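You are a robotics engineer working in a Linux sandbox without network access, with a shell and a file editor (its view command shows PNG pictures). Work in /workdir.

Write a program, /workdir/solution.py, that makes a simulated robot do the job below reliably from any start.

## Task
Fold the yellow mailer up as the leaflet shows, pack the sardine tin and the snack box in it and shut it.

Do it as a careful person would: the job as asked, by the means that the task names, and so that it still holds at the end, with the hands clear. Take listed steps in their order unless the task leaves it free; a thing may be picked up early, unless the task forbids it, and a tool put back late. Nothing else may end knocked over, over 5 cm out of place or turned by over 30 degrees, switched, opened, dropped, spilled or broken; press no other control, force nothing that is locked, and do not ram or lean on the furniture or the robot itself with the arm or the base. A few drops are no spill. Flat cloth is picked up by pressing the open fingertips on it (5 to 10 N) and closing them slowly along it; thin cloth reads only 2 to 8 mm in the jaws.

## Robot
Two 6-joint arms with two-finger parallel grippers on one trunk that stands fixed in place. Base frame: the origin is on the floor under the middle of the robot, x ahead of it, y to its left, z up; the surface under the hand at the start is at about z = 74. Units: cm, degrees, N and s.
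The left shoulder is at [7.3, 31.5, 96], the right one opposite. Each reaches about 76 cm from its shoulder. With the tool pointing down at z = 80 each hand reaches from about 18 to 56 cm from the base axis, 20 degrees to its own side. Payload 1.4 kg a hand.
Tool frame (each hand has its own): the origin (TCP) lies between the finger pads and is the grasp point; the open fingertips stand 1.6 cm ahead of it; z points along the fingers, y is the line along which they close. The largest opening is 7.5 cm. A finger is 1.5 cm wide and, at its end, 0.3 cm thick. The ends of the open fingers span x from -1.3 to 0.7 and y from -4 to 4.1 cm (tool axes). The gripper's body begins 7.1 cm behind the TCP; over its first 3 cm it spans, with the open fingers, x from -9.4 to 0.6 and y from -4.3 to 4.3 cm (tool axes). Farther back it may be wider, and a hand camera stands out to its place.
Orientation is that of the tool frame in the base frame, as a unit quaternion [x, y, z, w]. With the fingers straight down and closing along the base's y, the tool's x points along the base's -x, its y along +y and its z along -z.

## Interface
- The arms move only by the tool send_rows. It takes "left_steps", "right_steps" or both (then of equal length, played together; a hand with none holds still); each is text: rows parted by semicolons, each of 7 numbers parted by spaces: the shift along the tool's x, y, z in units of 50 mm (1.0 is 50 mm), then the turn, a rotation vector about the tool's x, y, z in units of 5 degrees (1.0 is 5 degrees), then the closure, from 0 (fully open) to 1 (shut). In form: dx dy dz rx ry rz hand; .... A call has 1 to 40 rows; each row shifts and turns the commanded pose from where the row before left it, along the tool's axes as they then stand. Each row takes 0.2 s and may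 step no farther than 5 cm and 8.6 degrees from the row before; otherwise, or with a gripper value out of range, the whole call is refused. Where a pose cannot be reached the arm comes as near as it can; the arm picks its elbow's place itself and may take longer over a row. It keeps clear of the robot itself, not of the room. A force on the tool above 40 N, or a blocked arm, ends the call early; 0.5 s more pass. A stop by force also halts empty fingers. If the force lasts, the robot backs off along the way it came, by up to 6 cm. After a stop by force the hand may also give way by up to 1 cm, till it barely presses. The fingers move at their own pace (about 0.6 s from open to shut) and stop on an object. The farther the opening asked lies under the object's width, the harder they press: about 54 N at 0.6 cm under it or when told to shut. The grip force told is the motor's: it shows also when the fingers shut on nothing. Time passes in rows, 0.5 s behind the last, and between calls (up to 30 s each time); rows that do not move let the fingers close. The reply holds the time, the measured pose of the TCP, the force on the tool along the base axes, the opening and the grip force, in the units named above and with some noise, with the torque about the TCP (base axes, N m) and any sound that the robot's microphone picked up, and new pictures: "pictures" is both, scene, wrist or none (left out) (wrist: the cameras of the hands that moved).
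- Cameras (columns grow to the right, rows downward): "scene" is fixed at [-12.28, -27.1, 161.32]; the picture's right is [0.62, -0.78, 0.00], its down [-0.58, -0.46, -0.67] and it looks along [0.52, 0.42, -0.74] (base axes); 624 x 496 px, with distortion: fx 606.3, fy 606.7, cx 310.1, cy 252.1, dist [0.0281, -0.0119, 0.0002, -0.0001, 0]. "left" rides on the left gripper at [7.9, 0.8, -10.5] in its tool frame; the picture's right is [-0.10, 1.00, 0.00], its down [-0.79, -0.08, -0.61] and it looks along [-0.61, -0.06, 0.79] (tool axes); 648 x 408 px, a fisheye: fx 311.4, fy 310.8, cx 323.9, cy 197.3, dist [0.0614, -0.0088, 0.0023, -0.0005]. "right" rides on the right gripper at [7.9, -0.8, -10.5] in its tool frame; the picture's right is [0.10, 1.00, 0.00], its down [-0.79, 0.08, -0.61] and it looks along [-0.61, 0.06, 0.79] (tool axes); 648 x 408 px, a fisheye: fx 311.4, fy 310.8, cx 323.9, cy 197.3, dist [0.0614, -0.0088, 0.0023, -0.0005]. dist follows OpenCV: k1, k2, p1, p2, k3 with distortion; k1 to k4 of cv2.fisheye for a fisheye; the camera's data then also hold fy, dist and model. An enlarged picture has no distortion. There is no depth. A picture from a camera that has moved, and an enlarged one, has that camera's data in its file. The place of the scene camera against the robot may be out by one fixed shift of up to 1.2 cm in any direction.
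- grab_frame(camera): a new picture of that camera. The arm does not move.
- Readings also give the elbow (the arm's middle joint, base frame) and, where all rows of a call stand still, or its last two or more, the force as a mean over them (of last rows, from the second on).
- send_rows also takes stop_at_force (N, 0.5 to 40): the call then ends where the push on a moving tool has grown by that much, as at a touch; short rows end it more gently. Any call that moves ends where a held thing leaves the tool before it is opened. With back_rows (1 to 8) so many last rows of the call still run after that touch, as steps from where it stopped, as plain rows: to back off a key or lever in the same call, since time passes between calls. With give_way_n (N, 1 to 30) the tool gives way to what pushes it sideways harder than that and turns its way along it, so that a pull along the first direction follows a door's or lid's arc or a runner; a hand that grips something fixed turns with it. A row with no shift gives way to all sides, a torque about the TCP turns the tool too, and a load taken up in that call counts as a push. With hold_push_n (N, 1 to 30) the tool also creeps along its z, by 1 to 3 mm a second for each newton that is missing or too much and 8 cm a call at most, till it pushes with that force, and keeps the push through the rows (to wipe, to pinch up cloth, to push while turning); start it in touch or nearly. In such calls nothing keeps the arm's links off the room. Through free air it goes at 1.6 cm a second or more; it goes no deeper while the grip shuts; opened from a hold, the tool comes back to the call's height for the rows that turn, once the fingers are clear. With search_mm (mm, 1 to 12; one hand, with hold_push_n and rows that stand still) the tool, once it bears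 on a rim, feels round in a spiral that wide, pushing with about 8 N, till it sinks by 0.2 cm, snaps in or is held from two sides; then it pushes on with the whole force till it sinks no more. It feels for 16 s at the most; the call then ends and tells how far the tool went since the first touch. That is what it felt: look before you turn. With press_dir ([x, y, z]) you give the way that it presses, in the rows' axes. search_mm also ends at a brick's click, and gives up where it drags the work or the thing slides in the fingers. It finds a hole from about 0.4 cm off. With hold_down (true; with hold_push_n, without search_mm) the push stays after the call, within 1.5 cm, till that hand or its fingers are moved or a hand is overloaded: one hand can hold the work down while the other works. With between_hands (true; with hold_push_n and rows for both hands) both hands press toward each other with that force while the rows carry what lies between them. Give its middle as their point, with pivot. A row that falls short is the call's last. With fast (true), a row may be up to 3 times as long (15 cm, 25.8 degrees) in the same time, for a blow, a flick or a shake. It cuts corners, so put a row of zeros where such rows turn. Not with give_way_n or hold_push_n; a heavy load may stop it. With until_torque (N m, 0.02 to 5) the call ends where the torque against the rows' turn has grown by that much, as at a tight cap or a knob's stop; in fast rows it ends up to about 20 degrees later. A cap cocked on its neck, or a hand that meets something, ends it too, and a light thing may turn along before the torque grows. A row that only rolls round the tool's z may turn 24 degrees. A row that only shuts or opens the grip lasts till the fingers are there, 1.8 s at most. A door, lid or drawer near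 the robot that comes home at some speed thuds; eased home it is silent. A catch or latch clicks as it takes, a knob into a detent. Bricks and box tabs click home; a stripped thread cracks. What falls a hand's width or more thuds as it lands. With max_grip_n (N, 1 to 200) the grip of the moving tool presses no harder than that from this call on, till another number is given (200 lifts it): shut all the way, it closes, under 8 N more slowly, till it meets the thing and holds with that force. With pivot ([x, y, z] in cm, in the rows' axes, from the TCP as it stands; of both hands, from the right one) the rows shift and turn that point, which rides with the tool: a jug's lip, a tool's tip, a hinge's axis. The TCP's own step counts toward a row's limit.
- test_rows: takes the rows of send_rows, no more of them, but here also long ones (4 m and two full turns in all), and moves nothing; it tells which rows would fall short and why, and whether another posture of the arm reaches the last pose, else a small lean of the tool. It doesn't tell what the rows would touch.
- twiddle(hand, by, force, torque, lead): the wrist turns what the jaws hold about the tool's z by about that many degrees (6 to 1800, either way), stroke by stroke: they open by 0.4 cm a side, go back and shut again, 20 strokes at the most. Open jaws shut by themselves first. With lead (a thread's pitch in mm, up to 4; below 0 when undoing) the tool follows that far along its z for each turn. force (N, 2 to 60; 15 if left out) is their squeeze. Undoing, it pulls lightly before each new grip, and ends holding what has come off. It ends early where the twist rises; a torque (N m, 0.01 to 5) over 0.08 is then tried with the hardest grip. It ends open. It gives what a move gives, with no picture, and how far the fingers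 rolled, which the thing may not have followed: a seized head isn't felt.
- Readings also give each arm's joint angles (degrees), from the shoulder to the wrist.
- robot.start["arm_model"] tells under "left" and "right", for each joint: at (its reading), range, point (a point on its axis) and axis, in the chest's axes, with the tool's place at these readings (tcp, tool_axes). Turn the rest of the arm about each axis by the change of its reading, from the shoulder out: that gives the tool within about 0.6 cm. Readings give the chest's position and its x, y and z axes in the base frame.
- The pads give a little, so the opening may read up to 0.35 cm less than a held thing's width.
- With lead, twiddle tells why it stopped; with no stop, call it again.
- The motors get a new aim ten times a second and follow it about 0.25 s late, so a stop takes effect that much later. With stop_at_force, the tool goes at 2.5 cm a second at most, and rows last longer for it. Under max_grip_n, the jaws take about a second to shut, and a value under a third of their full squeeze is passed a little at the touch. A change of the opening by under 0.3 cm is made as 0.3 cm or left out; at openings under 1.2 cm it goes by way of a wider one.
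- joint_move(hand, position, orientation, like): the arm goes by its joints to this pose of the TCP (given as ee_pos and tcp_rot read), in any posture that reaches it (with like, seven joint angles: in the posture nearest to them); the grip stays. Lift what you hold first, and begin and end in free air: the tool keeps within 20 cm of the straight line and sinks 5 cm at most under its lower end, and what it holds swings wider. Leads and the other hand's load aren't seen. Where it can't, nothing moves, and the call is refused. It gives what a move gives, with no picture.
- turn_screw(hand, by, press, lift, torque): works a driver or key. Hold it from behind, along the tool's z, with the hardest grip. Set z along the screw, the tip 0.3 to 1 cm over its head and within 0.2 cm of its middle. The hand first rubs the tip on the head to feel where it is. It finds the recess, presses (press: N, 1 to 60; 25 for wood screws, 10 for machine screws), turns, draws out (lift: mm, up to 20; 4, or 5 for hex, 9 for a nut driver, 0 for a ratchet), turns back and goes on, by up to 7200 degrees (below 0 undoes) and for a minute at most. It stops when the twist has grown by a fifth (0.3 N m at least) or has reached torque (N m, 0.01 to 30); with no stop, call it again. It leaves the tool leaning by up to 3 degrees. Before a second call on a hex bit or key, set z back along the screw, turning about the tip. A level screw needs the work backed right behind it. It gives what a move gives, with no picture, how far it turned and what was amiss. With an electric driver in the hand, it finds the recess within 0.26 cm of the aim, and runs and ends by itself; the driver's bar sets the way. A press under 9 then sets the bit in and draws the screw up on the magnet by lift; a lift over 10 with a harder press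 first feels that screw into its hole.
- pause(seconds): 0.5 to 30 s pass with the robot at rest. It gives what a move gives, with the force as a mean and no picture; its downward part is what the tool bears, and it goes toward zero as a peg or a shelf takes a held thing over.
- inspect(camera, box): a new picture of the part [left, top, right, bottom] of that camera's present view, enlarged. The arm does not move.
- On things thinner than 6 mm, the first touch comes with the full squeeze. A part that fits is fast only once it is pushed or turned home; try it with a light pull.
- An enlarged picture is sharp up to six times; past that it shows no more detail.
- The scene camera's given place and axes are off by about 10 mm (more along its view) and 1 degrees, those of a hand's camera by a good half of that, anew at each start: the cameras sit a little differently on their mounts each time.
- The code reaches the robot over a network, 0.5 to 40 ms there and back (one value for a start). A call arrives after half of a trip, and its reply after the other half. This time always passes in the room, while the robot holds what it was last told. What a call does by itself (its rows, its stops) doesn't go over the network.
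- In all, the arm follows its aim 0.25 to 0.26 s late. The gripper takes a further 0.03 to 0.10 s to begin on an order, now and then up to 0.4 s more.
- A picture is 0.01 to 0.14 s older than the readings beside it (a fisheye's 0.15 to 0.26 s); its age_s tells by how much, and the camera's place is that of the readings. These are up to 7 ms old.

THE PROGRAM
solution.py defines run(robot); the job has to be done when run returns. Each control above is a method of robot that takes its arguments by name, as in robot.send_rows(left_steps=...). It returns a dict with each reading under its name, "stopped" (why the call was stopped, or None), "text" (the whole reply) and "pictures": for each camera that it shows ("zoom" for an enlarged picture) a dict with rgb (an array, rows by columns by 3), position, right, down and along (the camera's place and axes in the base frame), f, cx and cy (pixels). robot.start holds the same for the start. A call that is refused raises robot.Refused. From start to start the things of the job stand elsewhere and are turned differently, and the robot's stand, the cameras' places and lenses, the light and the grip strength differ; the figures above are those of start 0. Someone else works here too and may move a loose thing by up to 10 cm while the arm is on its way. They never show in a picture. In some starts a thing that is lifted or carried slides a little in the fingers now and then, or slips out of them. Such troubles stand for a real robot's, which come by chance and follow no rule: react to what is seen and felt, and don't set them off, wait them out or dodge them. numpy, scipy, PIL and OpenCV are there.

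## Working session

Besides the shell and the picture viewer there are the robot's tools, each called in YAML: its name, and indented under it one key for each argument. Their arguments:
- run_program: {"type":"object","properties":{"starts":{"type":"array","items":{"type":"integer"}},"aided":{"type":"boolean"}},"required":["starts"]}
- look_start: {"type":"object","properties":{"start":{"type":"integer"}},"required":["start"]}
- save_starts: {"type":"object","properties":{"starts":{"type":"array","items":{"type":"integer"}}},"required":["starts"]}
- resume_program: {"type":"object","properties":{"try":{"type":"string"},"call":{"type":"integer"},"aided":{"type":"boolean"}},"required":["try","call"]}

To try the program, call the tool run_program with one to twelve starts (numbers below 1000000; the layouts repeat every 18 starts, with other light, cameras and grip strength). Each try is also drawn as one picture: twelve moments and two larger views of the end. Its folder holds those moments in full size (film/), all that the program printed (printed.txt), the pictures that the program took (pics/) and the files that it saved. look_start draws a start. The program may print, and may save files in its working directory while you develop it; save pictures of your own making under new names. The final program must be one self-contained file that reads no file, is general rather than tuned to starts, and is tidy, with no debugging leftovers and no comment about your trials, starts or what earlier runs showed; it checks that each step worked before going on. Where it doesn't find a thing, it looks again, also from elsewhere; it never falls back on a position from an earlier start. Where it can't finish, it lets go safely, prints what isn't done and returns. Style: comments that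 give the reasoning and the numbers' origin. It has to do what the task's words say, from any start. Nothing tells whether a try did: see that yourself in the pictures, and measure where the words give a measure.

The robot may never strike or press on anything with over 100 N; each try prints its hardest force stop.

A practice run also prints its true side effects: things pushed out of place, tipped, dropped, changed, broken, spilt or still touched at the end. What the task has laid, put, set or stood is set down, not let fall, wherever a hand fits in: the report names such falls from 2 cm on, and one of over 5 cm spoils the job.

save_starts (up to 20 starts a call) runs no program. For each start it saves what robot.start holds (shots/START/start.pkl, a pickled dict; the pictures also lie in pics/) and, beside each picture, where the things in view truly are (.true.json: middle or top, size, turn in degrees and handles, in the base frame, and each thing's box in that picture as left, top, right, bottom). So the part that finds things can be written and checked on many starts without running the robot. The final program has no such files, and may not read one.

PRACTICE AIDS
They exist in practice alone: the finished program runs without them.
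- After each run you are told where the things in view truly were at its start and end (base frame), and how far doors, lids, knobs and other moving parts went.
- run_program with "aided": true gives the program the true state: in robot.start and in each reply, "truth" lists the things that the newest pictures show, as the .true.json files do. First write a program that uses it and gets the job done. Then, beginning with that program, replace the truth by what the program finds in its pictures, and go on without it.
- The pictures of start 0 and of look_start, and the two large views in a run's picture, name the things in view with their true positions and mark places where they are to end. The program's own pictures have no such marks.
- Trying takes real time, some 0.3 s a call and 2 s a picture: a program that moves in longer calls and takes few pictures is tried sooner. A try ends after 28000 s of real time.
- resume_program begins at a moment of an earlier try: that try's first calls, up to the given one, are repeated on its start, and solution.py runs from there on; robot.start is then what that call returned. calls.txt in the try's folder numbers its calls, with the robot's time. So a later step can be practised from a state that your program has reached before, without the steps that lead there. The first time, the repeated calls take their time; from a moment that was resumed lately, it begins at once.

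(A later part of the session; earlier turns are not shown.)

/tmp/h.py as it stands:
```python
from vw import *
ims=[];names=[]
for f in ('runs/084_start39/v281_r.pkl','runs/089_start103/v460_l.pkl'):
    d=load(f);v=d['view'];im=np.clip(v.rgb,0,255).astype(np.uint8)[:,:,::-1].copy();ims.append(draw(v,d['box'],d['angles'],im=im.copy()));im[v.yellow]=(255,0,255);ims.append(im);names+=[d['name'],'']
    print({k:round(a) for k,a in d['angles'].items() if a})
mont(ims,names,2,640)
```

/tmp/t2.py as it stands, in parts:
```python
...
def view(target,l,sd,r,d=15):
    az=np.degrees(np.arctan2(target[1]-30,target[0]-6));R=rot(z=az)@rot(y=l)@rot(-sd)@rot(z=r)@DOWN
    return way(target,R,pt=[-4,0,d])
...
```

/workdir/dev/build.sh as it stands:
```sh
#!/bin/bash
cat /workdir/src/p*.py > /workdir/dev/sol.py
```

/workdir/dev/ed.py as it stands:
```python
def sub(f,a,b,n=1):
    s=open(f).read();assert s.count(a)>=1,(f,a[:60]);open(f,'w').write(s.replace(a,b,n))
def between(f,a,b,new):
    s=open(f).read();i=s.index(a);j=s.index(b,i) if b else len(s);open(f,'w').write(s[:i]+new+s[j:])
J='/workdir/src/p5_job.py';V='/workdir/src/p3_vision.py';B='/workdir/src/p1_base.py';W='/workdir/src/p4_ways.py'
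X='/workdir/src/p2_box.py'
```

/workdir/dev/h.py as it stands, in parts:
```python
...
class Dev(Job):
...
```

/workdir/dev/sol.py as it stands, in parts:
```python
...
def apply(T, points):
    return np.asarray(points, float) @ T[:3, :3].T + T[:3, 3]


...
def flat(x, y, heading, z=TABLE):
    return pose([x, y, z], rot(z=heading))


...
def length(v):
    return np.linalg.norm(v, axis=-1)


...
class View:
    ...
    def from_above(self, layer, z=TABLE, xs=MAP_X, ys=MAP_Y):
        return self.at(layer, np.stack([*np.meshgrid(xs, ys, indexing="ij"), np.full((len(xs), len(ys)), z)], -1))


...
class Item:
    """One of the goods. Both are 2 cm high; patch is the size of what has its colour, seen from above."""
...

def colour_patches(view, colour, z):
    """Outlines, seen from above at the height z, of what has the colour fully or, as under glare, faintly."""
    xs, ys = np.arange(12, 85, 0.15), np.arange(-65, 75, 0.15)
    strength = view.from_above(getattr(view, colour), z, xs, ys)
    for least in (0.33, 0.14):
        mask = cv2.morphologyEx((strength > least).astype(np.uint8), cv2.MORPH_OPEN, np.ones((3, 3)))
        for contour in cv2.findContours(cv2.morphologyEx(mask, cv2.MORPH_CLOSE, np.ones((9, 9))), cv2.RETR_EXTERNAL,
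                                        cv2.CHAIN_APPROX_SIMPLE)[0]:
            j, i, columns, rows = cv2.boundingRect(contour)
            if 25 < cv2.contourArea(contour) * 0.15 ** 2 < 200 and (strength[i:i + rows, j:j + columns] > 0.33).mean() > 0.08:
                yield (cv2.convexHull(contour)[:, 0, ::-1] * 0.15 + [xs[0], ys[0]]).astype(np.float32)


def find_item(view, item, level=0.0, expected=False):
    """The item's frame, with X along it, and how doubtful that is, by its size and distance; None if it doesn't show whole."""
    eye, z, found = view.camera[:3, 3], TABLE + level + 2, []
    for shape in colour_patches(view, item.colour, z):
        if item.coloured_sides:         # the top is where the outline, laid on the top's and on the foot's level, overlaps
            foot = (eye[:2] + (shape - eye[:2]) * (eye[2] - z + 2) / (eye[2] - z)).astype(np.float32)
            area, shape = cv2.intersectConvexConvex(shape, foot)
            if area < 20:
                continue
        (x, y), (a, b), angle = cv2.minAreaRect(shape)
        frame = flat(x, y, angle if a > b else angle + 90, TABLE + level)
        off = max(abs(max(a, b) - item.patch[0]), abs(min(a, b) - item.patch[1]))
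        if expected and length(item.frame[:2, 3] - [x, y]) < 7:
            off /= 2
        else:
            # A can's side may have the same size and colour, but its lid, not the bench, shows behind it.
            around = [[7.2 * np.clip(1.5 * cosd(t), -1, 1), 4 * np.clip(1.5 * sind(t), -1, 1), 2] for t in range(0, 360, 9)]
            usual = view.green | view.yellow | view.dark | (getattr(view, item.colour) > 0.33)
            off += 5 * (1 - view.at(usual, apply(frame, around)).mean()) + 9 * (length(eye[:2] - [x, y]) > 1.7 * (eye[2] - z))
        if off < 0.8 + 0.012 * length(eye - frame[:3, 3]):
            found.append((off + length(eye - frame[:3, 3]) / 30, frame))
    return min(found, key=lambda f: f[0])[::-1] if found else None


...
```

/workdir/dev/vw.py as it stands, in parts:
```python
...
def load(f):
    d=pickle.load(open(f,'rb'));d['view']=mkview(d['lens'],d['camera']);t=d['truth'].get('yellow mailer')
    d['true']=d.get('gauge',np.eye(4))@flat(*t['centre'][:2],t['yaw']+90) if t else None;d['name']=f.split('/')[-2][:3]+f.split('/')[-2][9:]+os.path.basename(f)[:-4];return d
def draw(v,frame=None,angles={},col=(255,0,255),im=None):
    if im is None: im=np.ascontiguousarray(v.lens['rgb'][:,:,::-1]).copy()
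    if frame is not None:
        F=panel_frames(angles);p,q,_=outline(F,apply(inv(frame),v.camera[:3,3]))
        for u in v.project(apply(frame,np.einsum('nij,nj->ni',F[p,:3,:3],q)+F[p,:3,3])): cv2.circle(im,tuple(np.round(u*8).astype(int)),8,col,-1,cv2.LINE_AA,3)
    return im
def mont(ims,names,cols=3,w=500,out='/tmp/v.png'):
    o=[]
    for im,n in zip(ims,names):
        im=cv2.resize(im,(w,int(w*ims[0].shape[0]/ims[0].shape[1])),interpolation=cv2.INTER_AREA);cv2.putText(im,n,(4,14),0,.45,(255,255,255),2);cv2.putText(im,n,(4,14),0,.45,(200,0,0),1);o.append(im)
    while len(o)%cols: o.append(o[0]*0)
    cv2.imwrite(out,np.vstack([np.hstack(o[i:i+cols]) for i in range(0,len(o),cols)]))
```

run_program:
  starts: [135,136,129,133]
  aided: true

```text
start 135: the program ran to its end; ended at 1062 s after 733 calls; force stops 1, the hardest at 40 N; side effects: none; picture: runs/115_start135/film.png
truly, at the start (base frame, cm): yellow mailer middle [36.1, 10.3, 74.1], turned -102.0 degrees; sardine tin middle [41.4, 32.3, 75.3], turned -33.0 degrees; yellow mailer inside top [36.5, 10.2, 74.3], turned -102.0 degrees; snack box middle [48.3, -22.7, 75.0], turned -152.0 degrees; yellow mailer left front ear middle [29.8, 24.7, 74.2], turned to -0.0 degrees (shut 90.0, open 0.0); yellow mailer left outer wall middle [38.9, 23.5, 74.2], turned to 0.0 degrees (shut 90.0, open 0.0); yellow mailer left wall top middle [39.6, 26.9, 74.1], turned to -0.0 degrees (shut 90.0, open 0.0); drying sachet pack middle [49.2, -46.0, 79.2], turned -83.0 degrees; yellow mailer left inner wall middle [40.3, 30.3, 74.1], turned to 0.0 degrees (shut 90.0, open 0.0); yellow mailer front wall middle [27.0, 12.2, 74.1], turned to 0.0 degrees (shut 90.0, open 0.0); yellow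 mailer left back ear middle [47.7, 20.9, 74.1], turned to 0.0 degrees (shut 90.0, open 0.0); bag clip pack middle [57.2, -43.5, 79.2], turned -86.0 degrees; yellow mailer back wall middle [45.2, 8.4, 74.1], turned to 0.0 degrees (shut 90.0, open 0.0); crossbar middle [45.2, -65.0, 75.2], turned -90.0 degrees; yellow mailer right front ear middle [24.5, -0.3, 74.1], turned to -0.0 degrees (shut 90.0, open 0.0); yellow mailer left lid wing middle [56.6, 17.8, 74.1], turned to 0.0 degrees (shut 90.0, open 0.0)
truly, at the end (base frame, cm): drying sachet pack middle [49.2, -46.0, 79.2], turned -83.0 degrees; saltine stack middle [45.2, 53.2, 78.3], turned -83.0 degrees; yellow mailer right wall top middle [40.5, -11.2, 80.5], turned to 89.3 degrees (shut 90.0, open 0.0); bag clip pack middle [57.2, -43.5, 79.2], turned -86.0 degrees; tomato paste can middle [45.2, 62.0, 78.3], turned -83.0 degrees; salsa jar middle [54.0, 53.2, 78.0], turned -97.0 degrees; yellow mailer right outer wall middle [40.4, -11.5, 77.3], turned to 89.6 degrees (shut 90.0, open 0.0); yellow mailer right inner wall middle [40.5, -10.8, 77.4], turned to 90.1 degrees (shut 90.0, open 0.0); yellow mailer left wall top middle [42.5, 8.8, 80.4], turned to 90.4 degrees (shut 90.0, open 0.0); yellow mailer left outer wall middle [42.6, 9.1, 77.3], turned to 89.6 degrees (shut 90.0, open 0.0); yellow mailer left inner wall middle [42.5, 8.4, 77.3], turned to 88.9 degrees (shut 90.0, open 0.0); crossbar middle [45.2, -65.0, 75.2], turned -90.0 degrees; yellow mailer left lid wing middle [42.5, 8.0, 77.9], turned to 89.1 degrees (shut 90.0, open 0.0); saltine stack middle [54.0, 62.0, 78.3], turned -97.0 degrees; jar label pack middle [65.2, -46.0, 79.2], turned -96.0 degrees; tomato paste can middle [62.8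, 53.2, 78.3], turned -97.0 degrees
truly, parts that move: yellow mailer left front ear turns from 90 (shut) to 0 (open) degrees: -0 at the start, -0 to 159.3 on the way, 89.5 at the end; yellow mailer left outer wall turns from 90 (shut) to 0 (open) degrees: 0 at the start, -0.3 to 90.4 on the way, 89.6 at the end; yellow mailer left wall top turns from 90 (shut) to 0 (open) degrees: -0 at the start, -0 to 98.9 on the way, 90.4 at the end; yellow mailer left inner wall turns from 90 (shut) to 0 (open) degrees: 0 at the start, -0.1 to 106.2 on the way, 88.9 at the end; yellow mailer front wall turns from 90 (shut) to 0 (open) degrees: 0 at the start, 0 to 119 on the way, 89.4 at the end; yellow mailer left back ear turns from 90 (shut) to 0 (open) degrees: 0 at the start, -1.3 to 157.9 on the way, 89.6 at the end; yellow mailer back wall turns from 90 (shut) to 0 (open) degrees: 0 at the start, -0.2 to 141.8 on the way, 91 at the end; yellow mailer right front ear turns from 90 (shut) to 0 (open) degrees: -0 at the start, -0 to 154 on the way, 89.5 at the end
Trying to turn the blank: stopped in row 4 (left hand): the force on the tool passed its limit at 40 N (the readings are from after the stop); the commanded pose is now the measured one.
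Trying to crease the back wall: on purpose.
Trying to lock the right wall: on purpose.

start 136: the program ran to its end; ended at 1049 s after 732 calls; force stops 0; side effects: none; picture: runs/115_start136/film.png
truly, at the start (base frame, cm): yellow mailer middle [29.8, 1.9, 74.2], turned -60.0 degrees; sardine tin middle [46.8, 24.5, 75.2], turned 48.0 degrees; yellow mailer inside top [30.2, 2.1, 74.3], turned -60.0 degrees; snack box middle [55.6, -14.3, 75.0], turned -112.0 degrees; saltine stack middle [45.2, 48.2, 78.3], turned -83.0 degrees; tomato paste can middle [45.2, 57.0, 78.3], turned -83.0 degrees; drying sachet pack middle [49.2, -51.0, 79.2], turned -83.0 degrees; salsa jar middle [54.0, 48.2, 78.0], turned -97.0 degrees; saltine stack middle [54.0, 57.0, 78.3], turned -97.0 degrees; bag clip pack middle [57.2, -48.5, 79.2], turned -86.0 degrees; yellow mailer left inner wall middle [19.7, 19.7, 74.2], turned to -0.0 degrees (shut 90.0, open 0.0); crossbar middle [45.2, -70.0, 75.2], turned -90.0 degrees; yellow mailer left lid wing middle [40.2, 21.1, 74.1], turned to -0.0 degrees (shut 90.0, open 0.0); yellow mailer left back ear middle [31.5, 17.6, 74.2], turned to 0.0 degrees (shut 90.0, open 0.0); yellow mailer left wall top middle [21.4, 16.7, 74.2], turned to -0.0 degrees (shut 90.0, open 0.0); yellow mailer right front ear middle [28.1, -13.7, 74.2], turned to -0.0 degrees (shut 90.0, open 0.0)
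truly, at the end (base frame, cm): saltine stack middle [45.2, 48.2, 78.3], turned -83.0 degrees; drying sachet pack middle [49.2, -51.0, 79.2], turned -83.0 degrees; tomato paste can middle [45.2, 57.0, 78.3], turned -83.0 degrees; yellow mailer right wall top middle [38.6, -10.8, 80.5], turned to 90.3 degrees (shut 90.0, open 0.0); salsa jar middle [54.0, 48.2, 78.0], turned -97.0 degrees; yellow mailer right outer wall middle [38.6, -11.1, 77.3], turned to 89.6 degrees (shut 90.0, open 0.0); yellow mailer right inner wall middle [38.7, -10.4, 77.3], turned to 89.0 degrees (shut 90.0, open 0.0); bag clip pack middle [57.2, -48.5, 79.2], turned -86.0 degrees; yellow mailer left wall top middle [40.3, 9.2, 80.5], turned to 89.9 degrees (shut 90.0, open 0.0); yellow mailer left front ear middle [36.9, 9.4, 77.2], turned to 89.5 degrees (shut 90.0, open 0.0); saltine stack middle [54.0, 57.0, 78.3], turned -97.0 degrees; yellow mailer left outer wall middle [40.4, 9.5, 77.3], turned to 89.6 degrees (shut 90.0, open 0.0); yellow mailer left inner wall middle [40.3, 8.8, 77.4], turned to 89.4 degrees (shut 90.0, open 0.0); yellow mailer left lid wing middle [40.3, 8.2, 77.9], turned to 93.3 degrees (shut 90.0, open 0.0); tomato paste can middle [62.8, 48.2, 78.3], turned -97.0 degrees; yellow mailer lid middle [39.5, -0.8, 80.2], turned to 91.1 degrees (shut 90.0, open 0.0)
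truly, parts that move: yellow mailer left inner wall turns from 90 (shut) to 0 (open) degrees: -0 at the start, -0 to 108.6 on the way, 89.4 at the end; yellow mailer left lid wing turns from 90 (shut) to 0 (open) degrees: -0 at the start, -0 to 159.9 on the way, 93.3 at the end; yellow mailer left back ear turns from 90 (shut) to 0 (open) degrees: 0 at the start, -1.2 to 157.8 on the way, 89.6 at the end; yellow mailer left wall top turns from 90 (shut) to 0 (open) degrees: -0 at the start, -0 to 99.1 on the way, 89.9 at the end; yellow mailer right front ear turns from 90 (shut) to 0 (open) degrees: -0 at the start, -0 to 160.3 on the way, 89.5 at the end; yellow mailer right inner wall turns from 90 (shut) to 0 (open) degrees: -0 at the start, -0 to 111.5 on the way, 89 at the end; yellow mailer right wall top turns from 90 (shut) to 0 (open) degrees: -0 at the start, -0 to 90.6 on the way, 90.3 at the end; yellow mailer right outer wall turns from 90 (shut) to 0 (open) degrees: -0 at the start, -0 to 90.4 on the way, 89.6 at the end
Trying to crease the back wall: on purpose.
Trying to crease the back wall: the back crease is bent by only 12 degrees.
Trying to lock the left wall: on purpose.

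start 129: the program ran to its end; ended at 996 s after 777 calls; force stops 0; side effects: none; picture: runs/115_start129/film.png
truly, at the start (base frame, cm): yellow mailer middle [28.6, -4.1, 74.1], turned -79.0 degrees; sardine tin middle [58.8, 21.6, 75.0], turned 63.0 degrees; yellow mailer inside top [28.9, -4.1, 74.3], turned -79.0 degrees; snack box middle [46.9, -27.2, 75.0], turned 46.0 degrees; yellow mailer left back ear middle [35.1, 10.2, 74.1], turned to 0.0 degrees (shut 90.0, open 0.0); yellow mailer left outer wall middle [25.9, 9.1, 74.1], turned to 0.0 degrees (shut 90.0, open 0.0); yellow mailer left wall top middle [25.2, 12.5, 74.1], turned to 0.0 degrees (shut 90.0, open 0.0); yellow mailer right wall top middle [31.9, -20.8, 74.1], turned to 0.0 degrees (shut 90.0, open 0.0); yellow mailer left inner wall middle [24.6, 15.9, 74.1], turned to 0.0 degrees (shut 90.0, open 0.0); yellow mailer right outer wall middle [31.2, -17.4, 74.1], turned to 0.0 degrees (shut 90.0, open 0.0); yellow mailer left lid wing middle [44.5, 10.8, 74.1], turned to 0.0 degrees (shut 90.0, open 0.0); yellow mailer right inner wall middle [32.5, -24.2, 74.1], turned to 0.0 degrees (shut 90.0, open 0.0); yellow mailer back wall middle [37.7, -2.3, 74.1], turned to -0.0 degrees (shut 90.0, open 0.0); yellow mailer right back ear middle [40.0, -14.8, 74.1], turned to 0.0 degrees (shut 90.0, open 0.0); yellow mailer right front ear middle [22.1, -18.4, 74.1], turned to -0.0 degrees (shut 90.0, open 0.0); yellow mailer left front ear middle [17.1, 6.6, 74.1], turned to -0.0 degrees (shut 90.0, open 0.0)
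truly, at the end (base frame, cm): yellow mailer middle [40.5, -4.4, 74.1], turned -90.0 degrees; sardine tin middle [40.0, -4.2, 75.3], turned -91.0 degrees; yellow mailer inside top [40.9, -4.4, 74.3], turned -90.0 degrees; snack box middle [35.5, 56.5, 75.0], turned -1.0 degrees; saltine stack middle [45.2, 43.2, 78.3], turned -83.0 degrees; tomato paste can middle [45.2, 52.0, 78.3], turned -83.0 degrees; salsa jar middle [54.0, 43.2, 78.0], turned -97.0 degrees; yellow mailer right lid wing middle [46.6, -16.0, 86.5], turned to 4.9 degrees (shut 90.0, open 0.0); yellow mailer right wall top middle [40.4, -14.4, 80.5], turned to 89.7 degrees (shut 90.0, open 0.0); saltine stack middle [54.0, 52.0, 78.3], turned -97.0 degrees; drying sachet pack middle [49.2, -56.0, 79.2], turned -83.0 degrees; yellow mailer right outer wall middle [40.4, -14.7, 77.3], turned to 89.6 degrees (shut 90.0, open 0.0); yellow mailer right inner wall middle [40.4, -14.0, 77.4], turned to 89.6 degrees (shut 90.0, open 0.0); yellow mailer left lid wing middle [47.0, 7.1, 86.5], turned to 0.1 degrees (shut 90.0, open 0.0); tomato paste can middle [62.8, 43.2, 78.3], turned -97.0 degrees; yellow mailer left wall top middle [40.5, 5.6, 80.5], turned to 90.1 degrees (shut 90.0, open 0.0)
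truly, parts that move: yellow mailer left back ear turns from 90 (shut) to 0 (open) degrees: 0 at the start, -1.1 to 151.6 on the way, 89.5 at the end; yellow mailer left outer wall turns from 90 (shut) to 0 (open) degrees: 0 at the start, 0 to 90.4 on the way, 89.6 at the end; yellow mailer left wall top turns from 90 (shut) to 0 (open) degrees: 0 at the start, 0 to 98.7 on the way, 90.1 at the end; yellow mailer right wall top turns from 90 (shut) to 0 (open) degrees: 0 at the start, 0 to 90.2 on the way, 89.7 at the end; yellow mailer left inner wall turns from 90 (shut) to 0 (open) degrees: 0 at the start, 0 to 108.9 on the way, 89.3 at the end; yellow mailer right outer wall turns from 90 (shut) to 0 (open) degrees: 0 at the start, 0 to 90.4 on the way, 89.6 at the end; yellow mailer left lid wing turns from 90 (shut) to 0 (open) degrees: 0 at the start, 0 to 0.1 on the way, 0.1 at the end; yellow mailer right inner wall turns from 90 (shut) to 0 (open) degrees: 0 at the start, 0 to 110.4 on the way, 89.6 at the end
Trying to pack the snack box: the snack box is not to be seen.
Trying to pack the snack box: the snack box is not to be seen.
Trying to pack the snack box: the snack box is not to be seen.
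Trying to pack the snack box: the snack box is not to be seen.
Trying to pack the snack box: the snack box is not to be seen.
Trying to pack the snack box: the snack box is not to be seen.

start 133: the program ran to its end; ended at 1005 s after 694 calls; force stops 0; side effects: none; picture: runs/115_start133/film.png
truly, at the start (base frame, cm): yellow mailer middle [40.8, -11.0, 74.1], turned -122.0 degrees; sardine tin middle [57.1, 37.5, 75.0], turned -31.0 degrees; yellow mailer inside top [41.2, -11.2, 74.3], turned -122.0 degrees; snack box middle [43.3, -29.8, 75.3], turned 29.0 degrees; saltine stack middle [45.2, 48.2, 78.3], turned -83.0 degrees; tomato paste can middle [45.2, 57.0, 78.3], turned -83.0 degrees; yellow mailer right outer wall middle [33.7, -22.4, 74.1], turned to -0.0 degrees (shut 90.0, open 0.0); yellow mailer right wall top middle [31.8, -25.4, 74.1], turned to 0.0 degrees (shut 90.0, open 0.0); yellow mailer right front ear middle [26.3, -16.9, 74.2], turned to -0.0 degrees (shut 90.0, open 0.0); yellow mailer right inner wall middle [30.0, -28.3, 74.1], turned to 0.0 degrees (shut 90.0, open 0.0); yellow mailer right back ear middle [41.9, -26.7, 74.1], turned to -0.0 degrees (shut 90.0, open 0.0); yellow mailer front wall middle [33.0, -6.1, 74.1], turned to 0.0 degrees (shut 90.0, open 0.0); yellow mailer back wall middle [48.7, -15.9, 74.1], turned to -0.0 degrees (shut 90.0, open 0.0); salsa jar middle [54.0, 48.2, 78.0], turned -97.0 degrees; saltine stack middle [54.0, 57.0, 78.3], turned -97.0 degrees; yellow mailer right lid wing middle [50.4, -30.6, 74.1], turned to -0.0 degrees (shut 90.0, open 0.0)
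truly, at the end (base frame, cm): saltine stack middle [45.2, 48.2, 78.3], turned -83.0 degrees; drying sachet pack middle [49.2, -51.0, 79.2], turned -83.0 degrees; tomato paste can middle [45.2, 57.0, 78.3], turned -83.0 degrees; salsa jar middle [54.0, 48.2, 78.0], turned -97.0 degrees; yellow mailer right wall top middle [39.9, -10.6, 80.5], turned to 90.4 degrees (shut 90.0, open 0.0); yellow mailer right outer wall middle [39.9, -10.9, 77.3], turned to 89.6 degrees (shut 90.0, open 0.0); bag clip pack middle [57.2, -48.5, 79.2], turned -86.0 degrees; yellow mailer right inner wall middle [39.9, -10.2, 77.3], turned to 88.9 degrees (shut 90.0, open 0.0); saltine stack middle [54.0, 57.0, 78.3], turned -97.0 degrees; yellow mailer left wall top middle [41.5, 9.4, 80.5], turned to 89.7 degrees (shut 90.0, open 0.0); yellow mailer left outer wall middle [41.5, 9.7, 77.3], turned to 89.6 degrees (shut 90.0, open 0.0); yellow mailer left inner wall middle [41.5, 9.0, 77.4], turned to 89.6 degrees (shut 90.0, open 0.0); yellow mailer left lid wing middle [41.5, 8.4, 77.9], turned to 92.7 degrees (shut 90.0, open 0.0); tomato paste can middle [62.8, 48.2, 78.3], turned -97.0 degrees; yellow mailer lid middle [40.7, -0.6, 80.2], turned to 91.1 degrees (shut 90.0, open 0.0); jar label pack middle [65.2, -51.0, 79.2], turned -96.0 degrees
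truly, parts that move: yellow mailer right outer wall turns from 90 (shut) to 0 (open) degrees: -0 at the start, -0 to 90.4 on the way, 89.6 at the end; yellow mailer right wall top turns from 90 (shut) to 0 (open) degrees: 0 at the start, 0 to 90.8 on the way, 90.4 at the end; yellow mailer right front ear turns from 90 (shut) to 0 (open) degrees: -0 at the start, -0 to 163.2 on the way, 89.5 at the end; yellow mailer right inner wall turns from 90 (shut) to 0 (open) degrees: 0 at the start, 0 to 111.3 on the way, 88.9 at the end; yellow mailer right back ear turns from 90 (shut) to 0 (open) degrees: -0 at the start, -11.7 to 153.4 on the way, 89.6 at the end; yellow mailer front wall turns from 90 (shut) to 0 (open) degrees: 0 at the start, 0 to 114.6 on the way, 89.3 at the end; yellow mailer back wall turns from 90 (shut) to 0 (open) degrees: -0 at the start, -0.2 to 141.6 on the way, 91.1 at the end; yellow mailer right lid wing turns from 90 (shut) to 0 (open) degrees: -0 at the start, -0 to 161.4 on the way, 94.5 at the end
```

```bash
cd /workdir; W=200 dev/lg 115 129 | sed -n '/SAVED 12/,$p' | head -24; W=200 dev/lg 115 135 | grep -B6 -A3 "TROUBLE turn"; dev/sm 115 129 133 135 136 | grep -v "not to be seen"
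```

```text
SAVED 12 482
#483 locate:1074 t723 L(-4.9,8.6,20.2) o7.45 | BW89 FW89 rW5 dM(0.2,-0.1,1)
  MEASURE err(-0.15,0.18,-1.1) prior(-0.2,0.1,-1) lid -1>-0.9/-1.5 114 0.63 
#487 pick:1598 t729 L(-10.1,61.3,10.9)e(-0.2,0.1,0.3)F(-3,-5,1) o7.45 | rW5 dM(0.1,-0.2,1)
#493 look_out:1016 t735 L(-9.3,70.1,24.9)F(-3,-5,-4) o7.45 | rW5 dM(0.1,-0.2,1)
#497 pick:1598 t738 L(-11.7,60.5,10.4) o7.45 | rW5 dM(0.1,-0.2,1)
#503 look_out:1016 t745 L(-9.0,70.0,24.8)F(-4,-6,-3) o7.45 | rW5 dM(0.1,-0.2,1)
#507 look_out:1016 t748 L(1.9,58.7,25.0)F(-6,-4,-3) o7.45 | rW5 dM(0.1,-0.2,1)
#511 look_out:1016 t750 L(1.1,40.6,25.0)F(6,1,2) o7.45 | rW5 dM(0.1,-0.2,1)
#515 look_out:1016 t754 L(0.6,22.7,25.0)F(-6,3,-2) o7.45 | rW5 dM(0.1,-0.2,1)
#520 look_out:1016 t759 R(-0.5,-16.8,25.1)e(-0.0,0.4,0.1) o7.49 | BW89 FW89 rW5 dM(0.1,-0.2,1)
#524 look_out:1016 t762 R(-1.0,-35.2,25.1) o7.49 | rW5 dM(0.1,-0.2,1)
#528 look_out:1016 t765 R(-1.6,-53.2,25.0)F(-6,6,-4) o7.49 |  dM(0.1,-0.2,1)
#532 look_out:1016 t768 R(-12.8,-63.7,25.1) o7.49 |  dM(0.1,-0.2,1)
TROUBLE pack the snack box | the snack box is not to be seen ['pack:1678', 'deliver:1621']
#537 locate:1074 t773 L(-4.8,8.9,20.3) o7.45 | BW89 FW89 rW5 dM(0.1,-0.2,1)
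  MEASURE err(-0.31,0.05,-1.3) prior(-0.1,0.2,-1) lid -1>-1.1/-1.5 113 0.62 
#541 pick:1598 t779 L(-11.9,60.8,10.5) o7.45 | rW5 dM(0.3,-0.0,1)
#547 look_out:1016 t785 L(-9.3,70.5,25.1)e(-0.3,0.3,0.1)F(-5,-7,-4) o7.45 | rW5 dM(0.3,-0.0,1)
#551 look_out:1016 t788 L(1.8,59.1,24.9) o7.45 | rW5
#555 look_out:1016 t791 L(1.1,40.9,24.9) o7.45 | rW5 dM(0.3,-0.0,1)
#559 look_out:1016 t794 L(0.6,22.9,25.0) o7.45 | BW89 FW89 rW5 dM(0.3,-0.0,1)
#564 look_out:1016 t799 R(-0.3,-17.0,25.1) o7.49 | BW89 FW89 rW5 dM(0.3,-0.0,1)
#568 look_out:1016 t802 R(-0.8,-35.1,25.0) o7.49 | rW5 dM(0.3,-0.0,1)
#116 drag:1114 t140 L(2.3,13.4,0.3)e(-0.7,-0.1,-0.0)F(4,2,7) o0.0 R(3.7,-14.1,0.3)e(0.7,-0.6,0.0)F(-5,-2,8) o0.0 |  dM(0.6,0.0,1)
#117 drag:1114 t141 L(3.1,13.6,0.3)F(4,1,6) o0.0 R(3.7,-14.0,0.3)e(0.7,-0.5,-0.0)F(-4,0,8) o0.0 |  dM(1.2,0.4,-2)
#118 drag:1114 t142 L(3.3,13.5,0.3)F(5,1,6) o0.0 R(3.8,-14.1,0.3)e(0.8,-0.6,-0.0)F(-8,-1,10) o0.0 |  dM(1.3,0.4,-4)
#119 drag:1114 t144 L(2.9,13.5,0.3)F(4,2,13) o0.0 R(3.5,-14.0,0.3)e(0.5,-0.5,-0.0)F(-5,-0,8) o0.0 |  dM(1.1,0.6,-4)
#120 drag:1114 t145 L(2.4,13.4,0.3)e(-0.6,-0.1,0.0)F(2,3,6) o0.0 R(3.0,-13.6,0.2)F(-9,1,10) o0.0 |  dM(1.3,1.0,-7)
#121 drag:1114 t146 L(2.6,12.3,0.7) o0.0 R(3.0,-12.5,0.7) o0.0 |  dM(1.5,1.8,-10) stopped in row 4 (left hand): the force on the tool passed its limit at 40 N (the readings are from after the stop); t
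TROUBLE turn the blank | stopped in row 4 (left hand): the force on the tool passed its limit at 40 N (the readings are from after the  ['turn_blank:1713', 'bring:1127']
#122 withdraw:1735 t149 L(4.6,17.5,15.2) o0.0 |  dM(1.5,1.8,-10)
  JOINT 124 left 151.9 [0.04 0.1  0.13]
#125 withdraw:1735 t155 R(-1.5,-15.5,15.2)e(-0.1,-0.1,-0.3) o0.0 |  dM(1.5,1.8,-10)
== 129
SURVEY [4, 4] rms 1.51 err [-0.03  0.39] 1.2 cpu 2
ROOM {'far': 68, 'left': 40, 'right': -42}
SURVEY [9, 10] rms 0.8 err [0.64 1.37] 2.7 cpu 3
SHOWN 34
GAVE UP pack the snack box
END lW0 L-2 rW5 T-0 t 996
== 133
SURVEY [4, 4] rms 0.54 err [ 0.14 -1.12] -1.6 cpu 1
ROOM {'far': 69, 'left': 44, 'right': -39}
SURVEY [10, 10] rms 0.81 err [-0.79 -0.66] -1.4 cpu 2
  JOINT 254 left 374.8 [ 0.02 -0.03  0.31]
  MEASURE err(-0.08,0.20,-0.5) prior(0.2,-0.2,-1) front 61>60.8/64.8 169 0.92
  MEASURE err(0.02,0.07,-0.4) prior(-0.1,0.2,-0) front 61>60.8/64.8 169 0.93
SHOWN 35
SHOWN 43
  MEASURE err(-0.26,0.00,-0.0) prior(-0.2,0.1,1) lid -0>0.5/-0.3 tuck 0>6.3/-0.0 145 0.68
DONE
END lW93 rW94 t 1005
== 135
SURVEY [4, 4] rms 0.67 err [-1.01 -1.15] -1.3 cpu 1
ROOM {'far': 66, 'left': 50, 'right': -34}
TROUBLE turn the blank | stopped in row 4 (left hand): the force on the tool passed its limit at 40 N (the readings are from after the  ['turn_blank:1
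  JOINT 124 left 151.9 [0.04 0.1  0.13]
  JOINT 127 right 157.5 [-0.01  0.02 -0.06]
SURVEY [10, 10] rms 0.87 err [-1.39  0.34] -1.2 cpu 3
INJECT lift
TROUBLE crease the back wall | on purpose ['break_back_crease:1244', 'go:9']
  MEASURE err(0.43,0.16,-0.9) prior(0.7,1.2,0) floor 0>5.5/-99.0 back 25>4.6/3.4 front 44>59.4/67.8 128 0.69
INJECT heel
TROUBLE lock the right wall | on purpose ['roll_side:1328', 'draw_side_over:1350']
SHOWN 35
SHOWN 43
  MEASURE err(-0.33,0.01,-0.0) prior(-0.0,-0.1,1) lid 0>0.9/-0.2 tuck 0>7.3/-0.2 129 0.66
DONE
END rW93 t 1062
== 136
SURVEY [4, 4] rms 0.57 err [ 0.61 -0.97] -1.9 cpu 1
ROOM {'far': 66, 'left': 44, 'right': -39}
SURVEY [9, 10] rms 0.74 err [ 0.15 -1.14] -1.6 cpu 2
INJECT lift
TROUBLE crease the back wall | on purpose ['break_back_crease:1244', 'go:9']
  MEASURE err(-0.37,0.06,0.2) prior(0.5,1.2,1) floor 0>31.5/-99.0 back 25>31.4/20.2 front 44>44.0/64.8 119 0.88
TROUBLE crease the back wall | the back crease is bent by only 12 degrees ['break_back_crease:1252', 'require:1084']
  MEASURE err(-0.02,0.13,-0.0) prior(-0.4,0.2,1) floor 0>5.8/-99.0 back 12>11.1/11.9 front 66>64.0/64.6 125 0.93
INJECT heel
TROUBLE lock the left wall | on purpose ['roll_side:1328', 'draw_side_over:1350']
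SHOWN 36
SHOWN 45
  MEASURE err(-0.19,0.14,0.6) prior(-0.0,0.1,1) lid -0>1.3/-0.3 tuck 0>5.3/0.0 149 0.68
DONE
END lW93 rW94 t 1049
```

```bash
cd /workdir; ls runs/115_start129/v4[89]*.pkl runs/115_start129/v50*.pkl runs/115_start129/v54*.pkl; cat > /tmp/a.py <<'E'
from vw import *
ims=[];names=[]
it=Item("snack box", "red", (11.5, 5.2), 5.2, 9, True)
for f in ['v489_l','v492_l','v495_l','v499_l','v505_l','v509_l']:
    D=load(f'/workdir/runs/115_start129/{f}.pkl');v=D['view']
    t=D['truth']['snack box'];it.frame=D['gauge']@flat(*t['centre'][:2],0)
    print(f,it.frame[:2,3],[ (np.round(cv2.minAreaRect(s)[0],1),np.round(cv2.minAreaRect(s)[1],1)) for s in colour_patches(v,'red',76)],find_item(v,it),find_item(v,it,expected=True))
    im=draw(v);im[v.red>.33]=(255,0,255);ims+=[draw(v)];names.append(f)
mont(ims,names,3,560)
E
dev/py /tmp/a.py
```

```text
runs/115_start129/v482_l.pkl
runs/115_start129/v485_l.pkl
runs/115_start129/v489_l.pkl
runs/115_start129/v492_l.pkl
runs/115_start129/v495_l.pkl
runs/115_start129/v499_l.pkl
runs/115_start129/v502_l.pkl
runs/115_start129/v505_l.pkl
runs/115_start129/v509_l.pkl
runs/115_start129/v543_l.pkl
runs/115_start129/v546_l.pkl
runs/115_start129/v549_l.pkl
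v489_l [32.2  57.59] [(array([65.6, 44.6]), array([ 4. , 16.4])), (array([37.4, 56.1]), array([ 8.1, 24.3])), (array([65.6, 44.6]), array([ 4.1, 16.8])), (array([37.6, 56. ]), array([ 8.1, 24.6]))] None None
v492_l [32.2  57.59] [(array([ 46. , -59.2]), array([ 2.9, 11.8])), (array([ 46. , -59.1]), array([ 3.1, 12. ]))] None None
v495_l [32.2  57.59] [(array([61.1, 45. ]), array([5.4, 8.6])), (array([32.1, 57.9]), array([11.4,  5.4])), (array([61.1, 45. ]), array([5.6, 8.8])), (array([36. , 56.6]), array([ 8.6, 20.7]))] (array([[ 1.  , -0.02,  0.  , 32.23],
       [ 0.02,  1.  ,  0.  , 57.56],
       [ 0.  ,  0.  ,  1.  , 74.  ],
       [ 0.  ,  0.  ,  0.  ,  1.  ]]), np.float64(1.8076671367617962)) (array([[ 1.  , -0.02,  0.  , 32.23],
       [ 0.02,  1.  ,  0.  , 57.56],
       [ 0.  ,  0.  ,  1.  , 74.  ],
       [ 0.  ,  0.  ,  0.  ,  1.  ]]), np.float64(1.555738711926591))
v499_l [32.2  57.59] [(array([66.2, 44.7]), array([ 3.5, 17.9])), (array([38., 56.]), array([ 8. , 25.4])), (array([66. , 44.7]), array([ 3.6, 18.9])), (array([38., 56.]), array([ 8.1, 25.5]))] None None
v505_l [32.2  57.59] [(array([61.3, 45. ]), array([5.4, 8.7])), (array([36. , 56.7]), array([ 8.4, 20.3])), (array([61.3, 45. ]), array([5.4, 8.9])), (array([36.2, 56.6]), array([ 8.4, 20.7]))] None None
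v509_l [32.2  57.59] [(array([60. , 46.1]), array([5.4, 6.5])), (array([59.9, 46. ]), array([5.4, 6.7]))] None None
```

View /tmp/v.png

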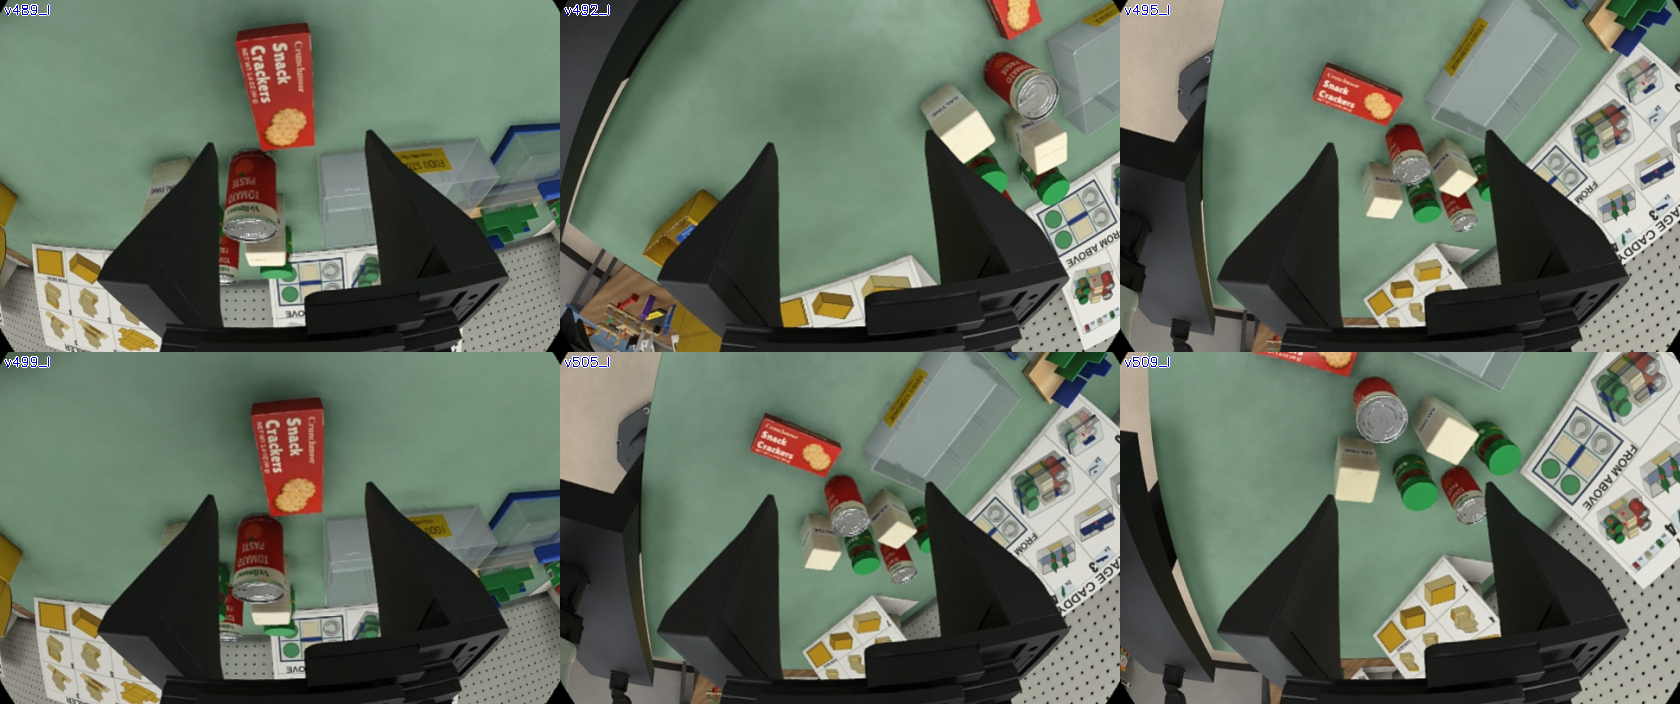

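```bash
cd /workdir; cat dev/reg2.py; ls dev/*.py; cat > /tmp/a.py <<'E'
from vw import *
ims=[];names=[]
xs, ys = np.arange(20, 60, 0.15), np.arange(40, 70, 0.15)
for f in ['v489_l','v495_l','v499_l','v505_l']:
    v=load(f'/workdir/runs/115_start129/{f}.pkl')['view']
    st,light=(v.from_above(l,76,xs,ys) for l in(v.red,v.rgb.max(2)))
    lit=light*(st>.33);ref=cv2.dilate(cv2.erode(lit,np.ones((3,3))),np.ones((61,61)))
    ims.append(cv2.applyColorMap((np.clip(lit/(ref+1),0,1)*255).astype(np.uint8),cv2.COLORMAP_JET));names.append(f)
for i in range(4):
    pass
mont(ims,names,4,350)
E
dev/py /tmp/a.py
```

```text
"""reg2.py module cast runs...: measure + find_item regression, summary"""
import sys,glob,pickle,os,re,importlib,numpy as np
sys.path[:0]=['/workdir/dev','/tmp'];S=importlib.import_module(sys.argv[1]);globals().update({k:v for k,v in vars(S).items() if k[0]!='_'})
cast=np.array(dict(none=[1,1,1],warm=[1.05,1,.95],cool=[.95,1,1.05],mag=[1.05,1,1.05])[sys.argv[2]])
class M(Job):
    def __init__(s): pass
def load(f):
    d=pickle.load(open(f,'rb'));l=dict(d['lens']);l['rgb']=np.clip(l['rgb']*cast,0,255).astype(np.uint8);v=View(l);v.camera=d['camera'];d['view']=v
    t=d['truth'].get('yellow mailer');d['true']=d['gauge']@flat(*t['centre'][:2],t['yaw']+90);return d
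E=[];A=[];bad=[];I=[];miss=[]
for run in sys.argv[3:]:
    L=open(f'{run}/log.txt').read().split('\n');allf=sorted(glob.glob(f'{run}/v*.pkl'));tags=[pickle.load(open(f,'rb'))['tag'] for f in allf]
    files=[f for f,t in zip(allf,tags) if t=='locate'];ms=[l for l in L if l.startswith('  MEASURE')];name=lambda f:f.split('/')[-2][:3]+f.split('/')[-2][9:]+os.path.basename(f)[:-4]
    for f,t in zip(allf,tags):
        if t=='pick':
            d=load(f)
            for it in [Item("sardine tin","blue",(9.9,5.1),5.6,25,False),Item("snack box","red",(11.5,5.2),5.2,9,True)]:
                c=apply(d['gauge'],d['truth'][it.name]['centre']);it.frame=flat(*c[:2],0);u=d['view'].project(c)
                if length(c-d['camera'][:3,3])<30 and abs(u[0]-324)<45:
                    r=find_item(d['view'],it,expected=True)
                    if r: I.append(length(r[0][:2,3]-c[:2]))
                    else: miss.append(name(f))
    if len(files)!=len(ms): continue
    for f,l in zip(files,ms):
        loose=[(a.strip(),float(b),float(c)) for a,b,c in re.findall(r'([a-z][a-z ]+) -?\d+>(-?[\d.]+)/(-?[\d.]+)',l)]
        d=load(f);j=M();j.box=d['box'];j.angles=dict(d['angles'])
        if loose and 'wing' in loose[0][0] and f[-5]!=loose[0][0][0]: j.angles[loose[0][0]]=85
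        ok=j.measure(d['view'],{a:15 if 'wing' in a else 6 for a,_,_ in loose});D=inv(d['true'])@j.box
        E.append((length(D[:2,3]),abs(heading(D)),j.fit.count));A+=[abs(j.angles[a]-c) for a,b,c in loose]
        if not ok or length(D[:2,3])>.9 or abs(heading(D))>3 or any(abs(j.angles[a]-c)>9 for a,b,c in loose): bad.append(f"{name(f)}{'' if ok else 'REJ'}({length(D[:2,3]):.1f},{heading(D):.0f}"+''.join(f" {a} {j.angles[a]:.0f}/{c:.0f}" for a,b,c in loose if abs(j.angles[a]-c)>9)+')')
print(sys.argv[1:3],len(E),'mean',np.mean(E,0).round(2),'ang',np.mean(A).round(2),'items',len(I),np.mean(I).round(2),np.max(I).round(2),'miss',miss,'\n  bad',*bad)
dev/bot.py
dev/box.py
dev/calib1.py
dev/calib2.py
dev/core.py
dev/dry.py
dev/ed.py
dev/exp.py
dev/fitk.py
dev/h.py
dev/kin.py
dev/lib0.py
dev/locks.py
dev/mc_survey.py
dev/mont.py
dev/p1.py
dev/p2.py
dev/p3.py
dev/p4.py
dev/p5.py
dev/p6.py
dev/p7.py
dev/p8.py
dev/p9.py
dev/recal.py
dev/reg2.py
dev/regm.py
dev/regtips.py
dev/sol.py
dev/st.py
dev/stub.py
dev/tk.py
dev/top.py
dev/vis.py
dev/vw.py
```

View /tmp/v.png

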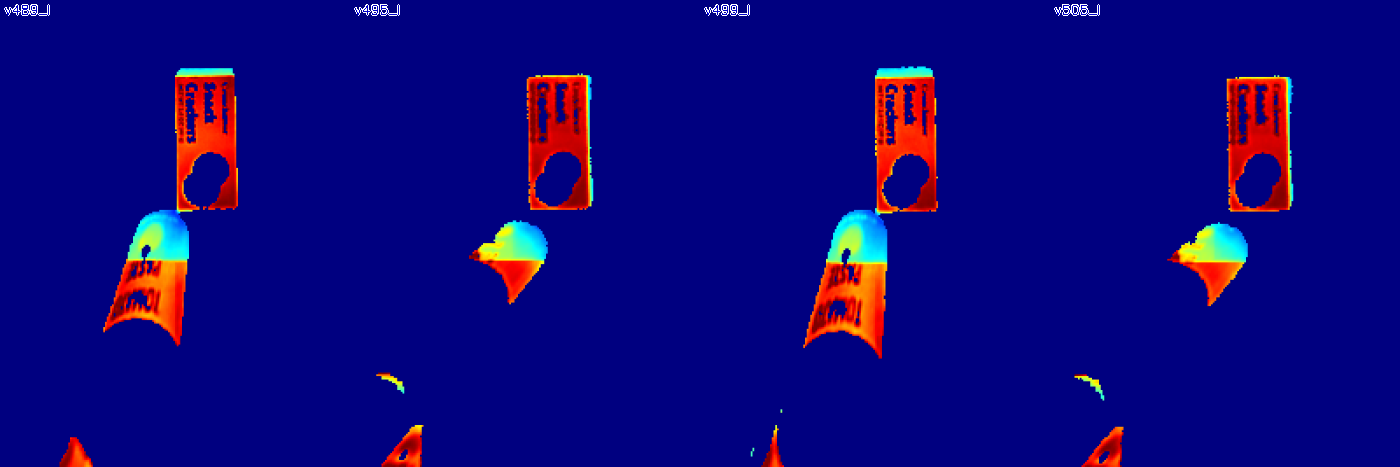

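```bash
cd /workdir; cp dev/sol.py /tmp/old.py; cat > /tmp/e.py <<'E'
from ed import *
between(V,'def colour_patches(','def find_item(','''def colour_patches(view, colour, z):
    """Outlines, seen from above at the height z, of what has the colour, and whether they take in its upright sides.

    The colour may be full or, as under glare, faint. Upright sides have under 0.6 of a top's light, which parts it from a can beside it."""
    xs, ys = np.arange(12, 85, 0.15), np.arange(-65, 75, 0.15)
    strength, light = (view.from_above(layer, z, xs, ys) for layer in (getattr(view, colour), view.rgb.max(2)))
    light *= strength > 0.33
    lit = light > 0.7 * cv2.dilate(cv2.erode(light, np.ones((3, 3))), np.ones((121, 121)))
    for mask, sides in ((strength > 0.33, True), (strength > 0.14, True), (lit, False)):
        mask = cv2.morphologyEx(mask.astype(np.uint8), cv2.MORPH_OPEN, np.ones((3, 3)))
        for contour in cv2.findContours(cv2.morphologyEx(mask, cv2.MORPH_CLOSE, np.ones((9, 9))), cv2.RETR_EXTERNAL,
                                        cv2.CHAIN_APPROX_SIMPLE)[0]:
            j, i, columns, rows = cv2.boundingRect(contour)
            if 25 < cv2.contourArea(contour) * 0.15 ** 2 < 200 and (strength[i:i + rows, j:j + columns] > 0.33).mean() > 0.08:
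                yield (cv2.convexHull(contour)[:, 0, ::-1] * 0.15 + [xs[0], ys[0]]).astype(np.float32), sides


''')
sub(V,'''    for shape in colour_patches(view, item.colour, z):
        if item.coloured_sides:         #''','''    for shape, sides in colour_patches(view, item.colour, z):
        if sides and item.coloured_sides:           #''')
E
PYTHONPATH=dev python3 /tmp/e.py; cat > dev/regi.py <<'E'
"""find_item over all saved views: old (/tmp/old.py) against new"""
from vw import *
sys.path.insert(0,'/tmp');import old,collections,sol
C=collections.Counter();errs=collections.defaultdict(list)
for run in sys.argv[1:]:
    for f in sorted(glob.glob(run+'/v*.pkl')):
        d=pickle.load(open(f,'rb'))
        if d['tag'] in('locate',): continue
        d=load(f)
        for it in [Item("sardine tin","blue",(9.9,5.1),5.6,25,False),Item("snack box","red",(11.5,5.2),5.2,9,True)]:
            if it.name not in d['truth']: continue
            c=apply(d['gauge'],d['truth'][it.name]['centre']);it.frame=flat(*c[:2],0);ex=d['tag']=='pick' and length(c-d['camera'][:3,3])<30
            R=[m.find_item(d['view'],it,expected=ex) for m in(old,sol)];E=[None if r is None else length(r[0][:2,3]-c[:2]) for r in R]
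            K=['none' if e is None else 'ok' if e<4.5 else 'FALSE' for e in E];C[(it.colour,bool(ex),*K)]+=1
            if K[1]=='FALSE' and K[0]!='FALSE': print(d['name'],d['tag'],it.name,R[1][0][:2,3],c)
            if ex and K==['ok','ok']: errs[it.colour].append(E)
for k in sorted(C): print(k,C[k])
for k,v in errs.items(): print(k,np.mean(v,0),np.max(v,0))
E
time dev/py dev/regi.py runs/111_* runs/112_* runs/115_* runs/091_*
```

```text
('blue', False, 'FALSE', 'FALSE') 3
('blue', False, 'none', 'none') 684
('blue', False, 'ok', 'ok') 54
('blue', True, 'ok', 'ok') 78
('red', False, 'FALSE', 'FALSE') 2
('red', False, 'none', 'none') 591
('red', False, 'none', 'ok') 7
('red', False, 'ok', 'ok') 56
('red', True, 'none', 'ok') 9
('red', True, 'ok', 'ok') 154
blue [0.27 0.27] [1.51 1.51]
red [0.28 0.25] [0.63 0.86]
real	3m20.722s
user	2m50.379s
sys	0m31.647s
```

```bash
cd /workdir; cat > dev/exp.py <<'E'
from h import *
def run(robot):
    Dev(robot).run()
E
dev/build.sh
```

```text
(no output)
```

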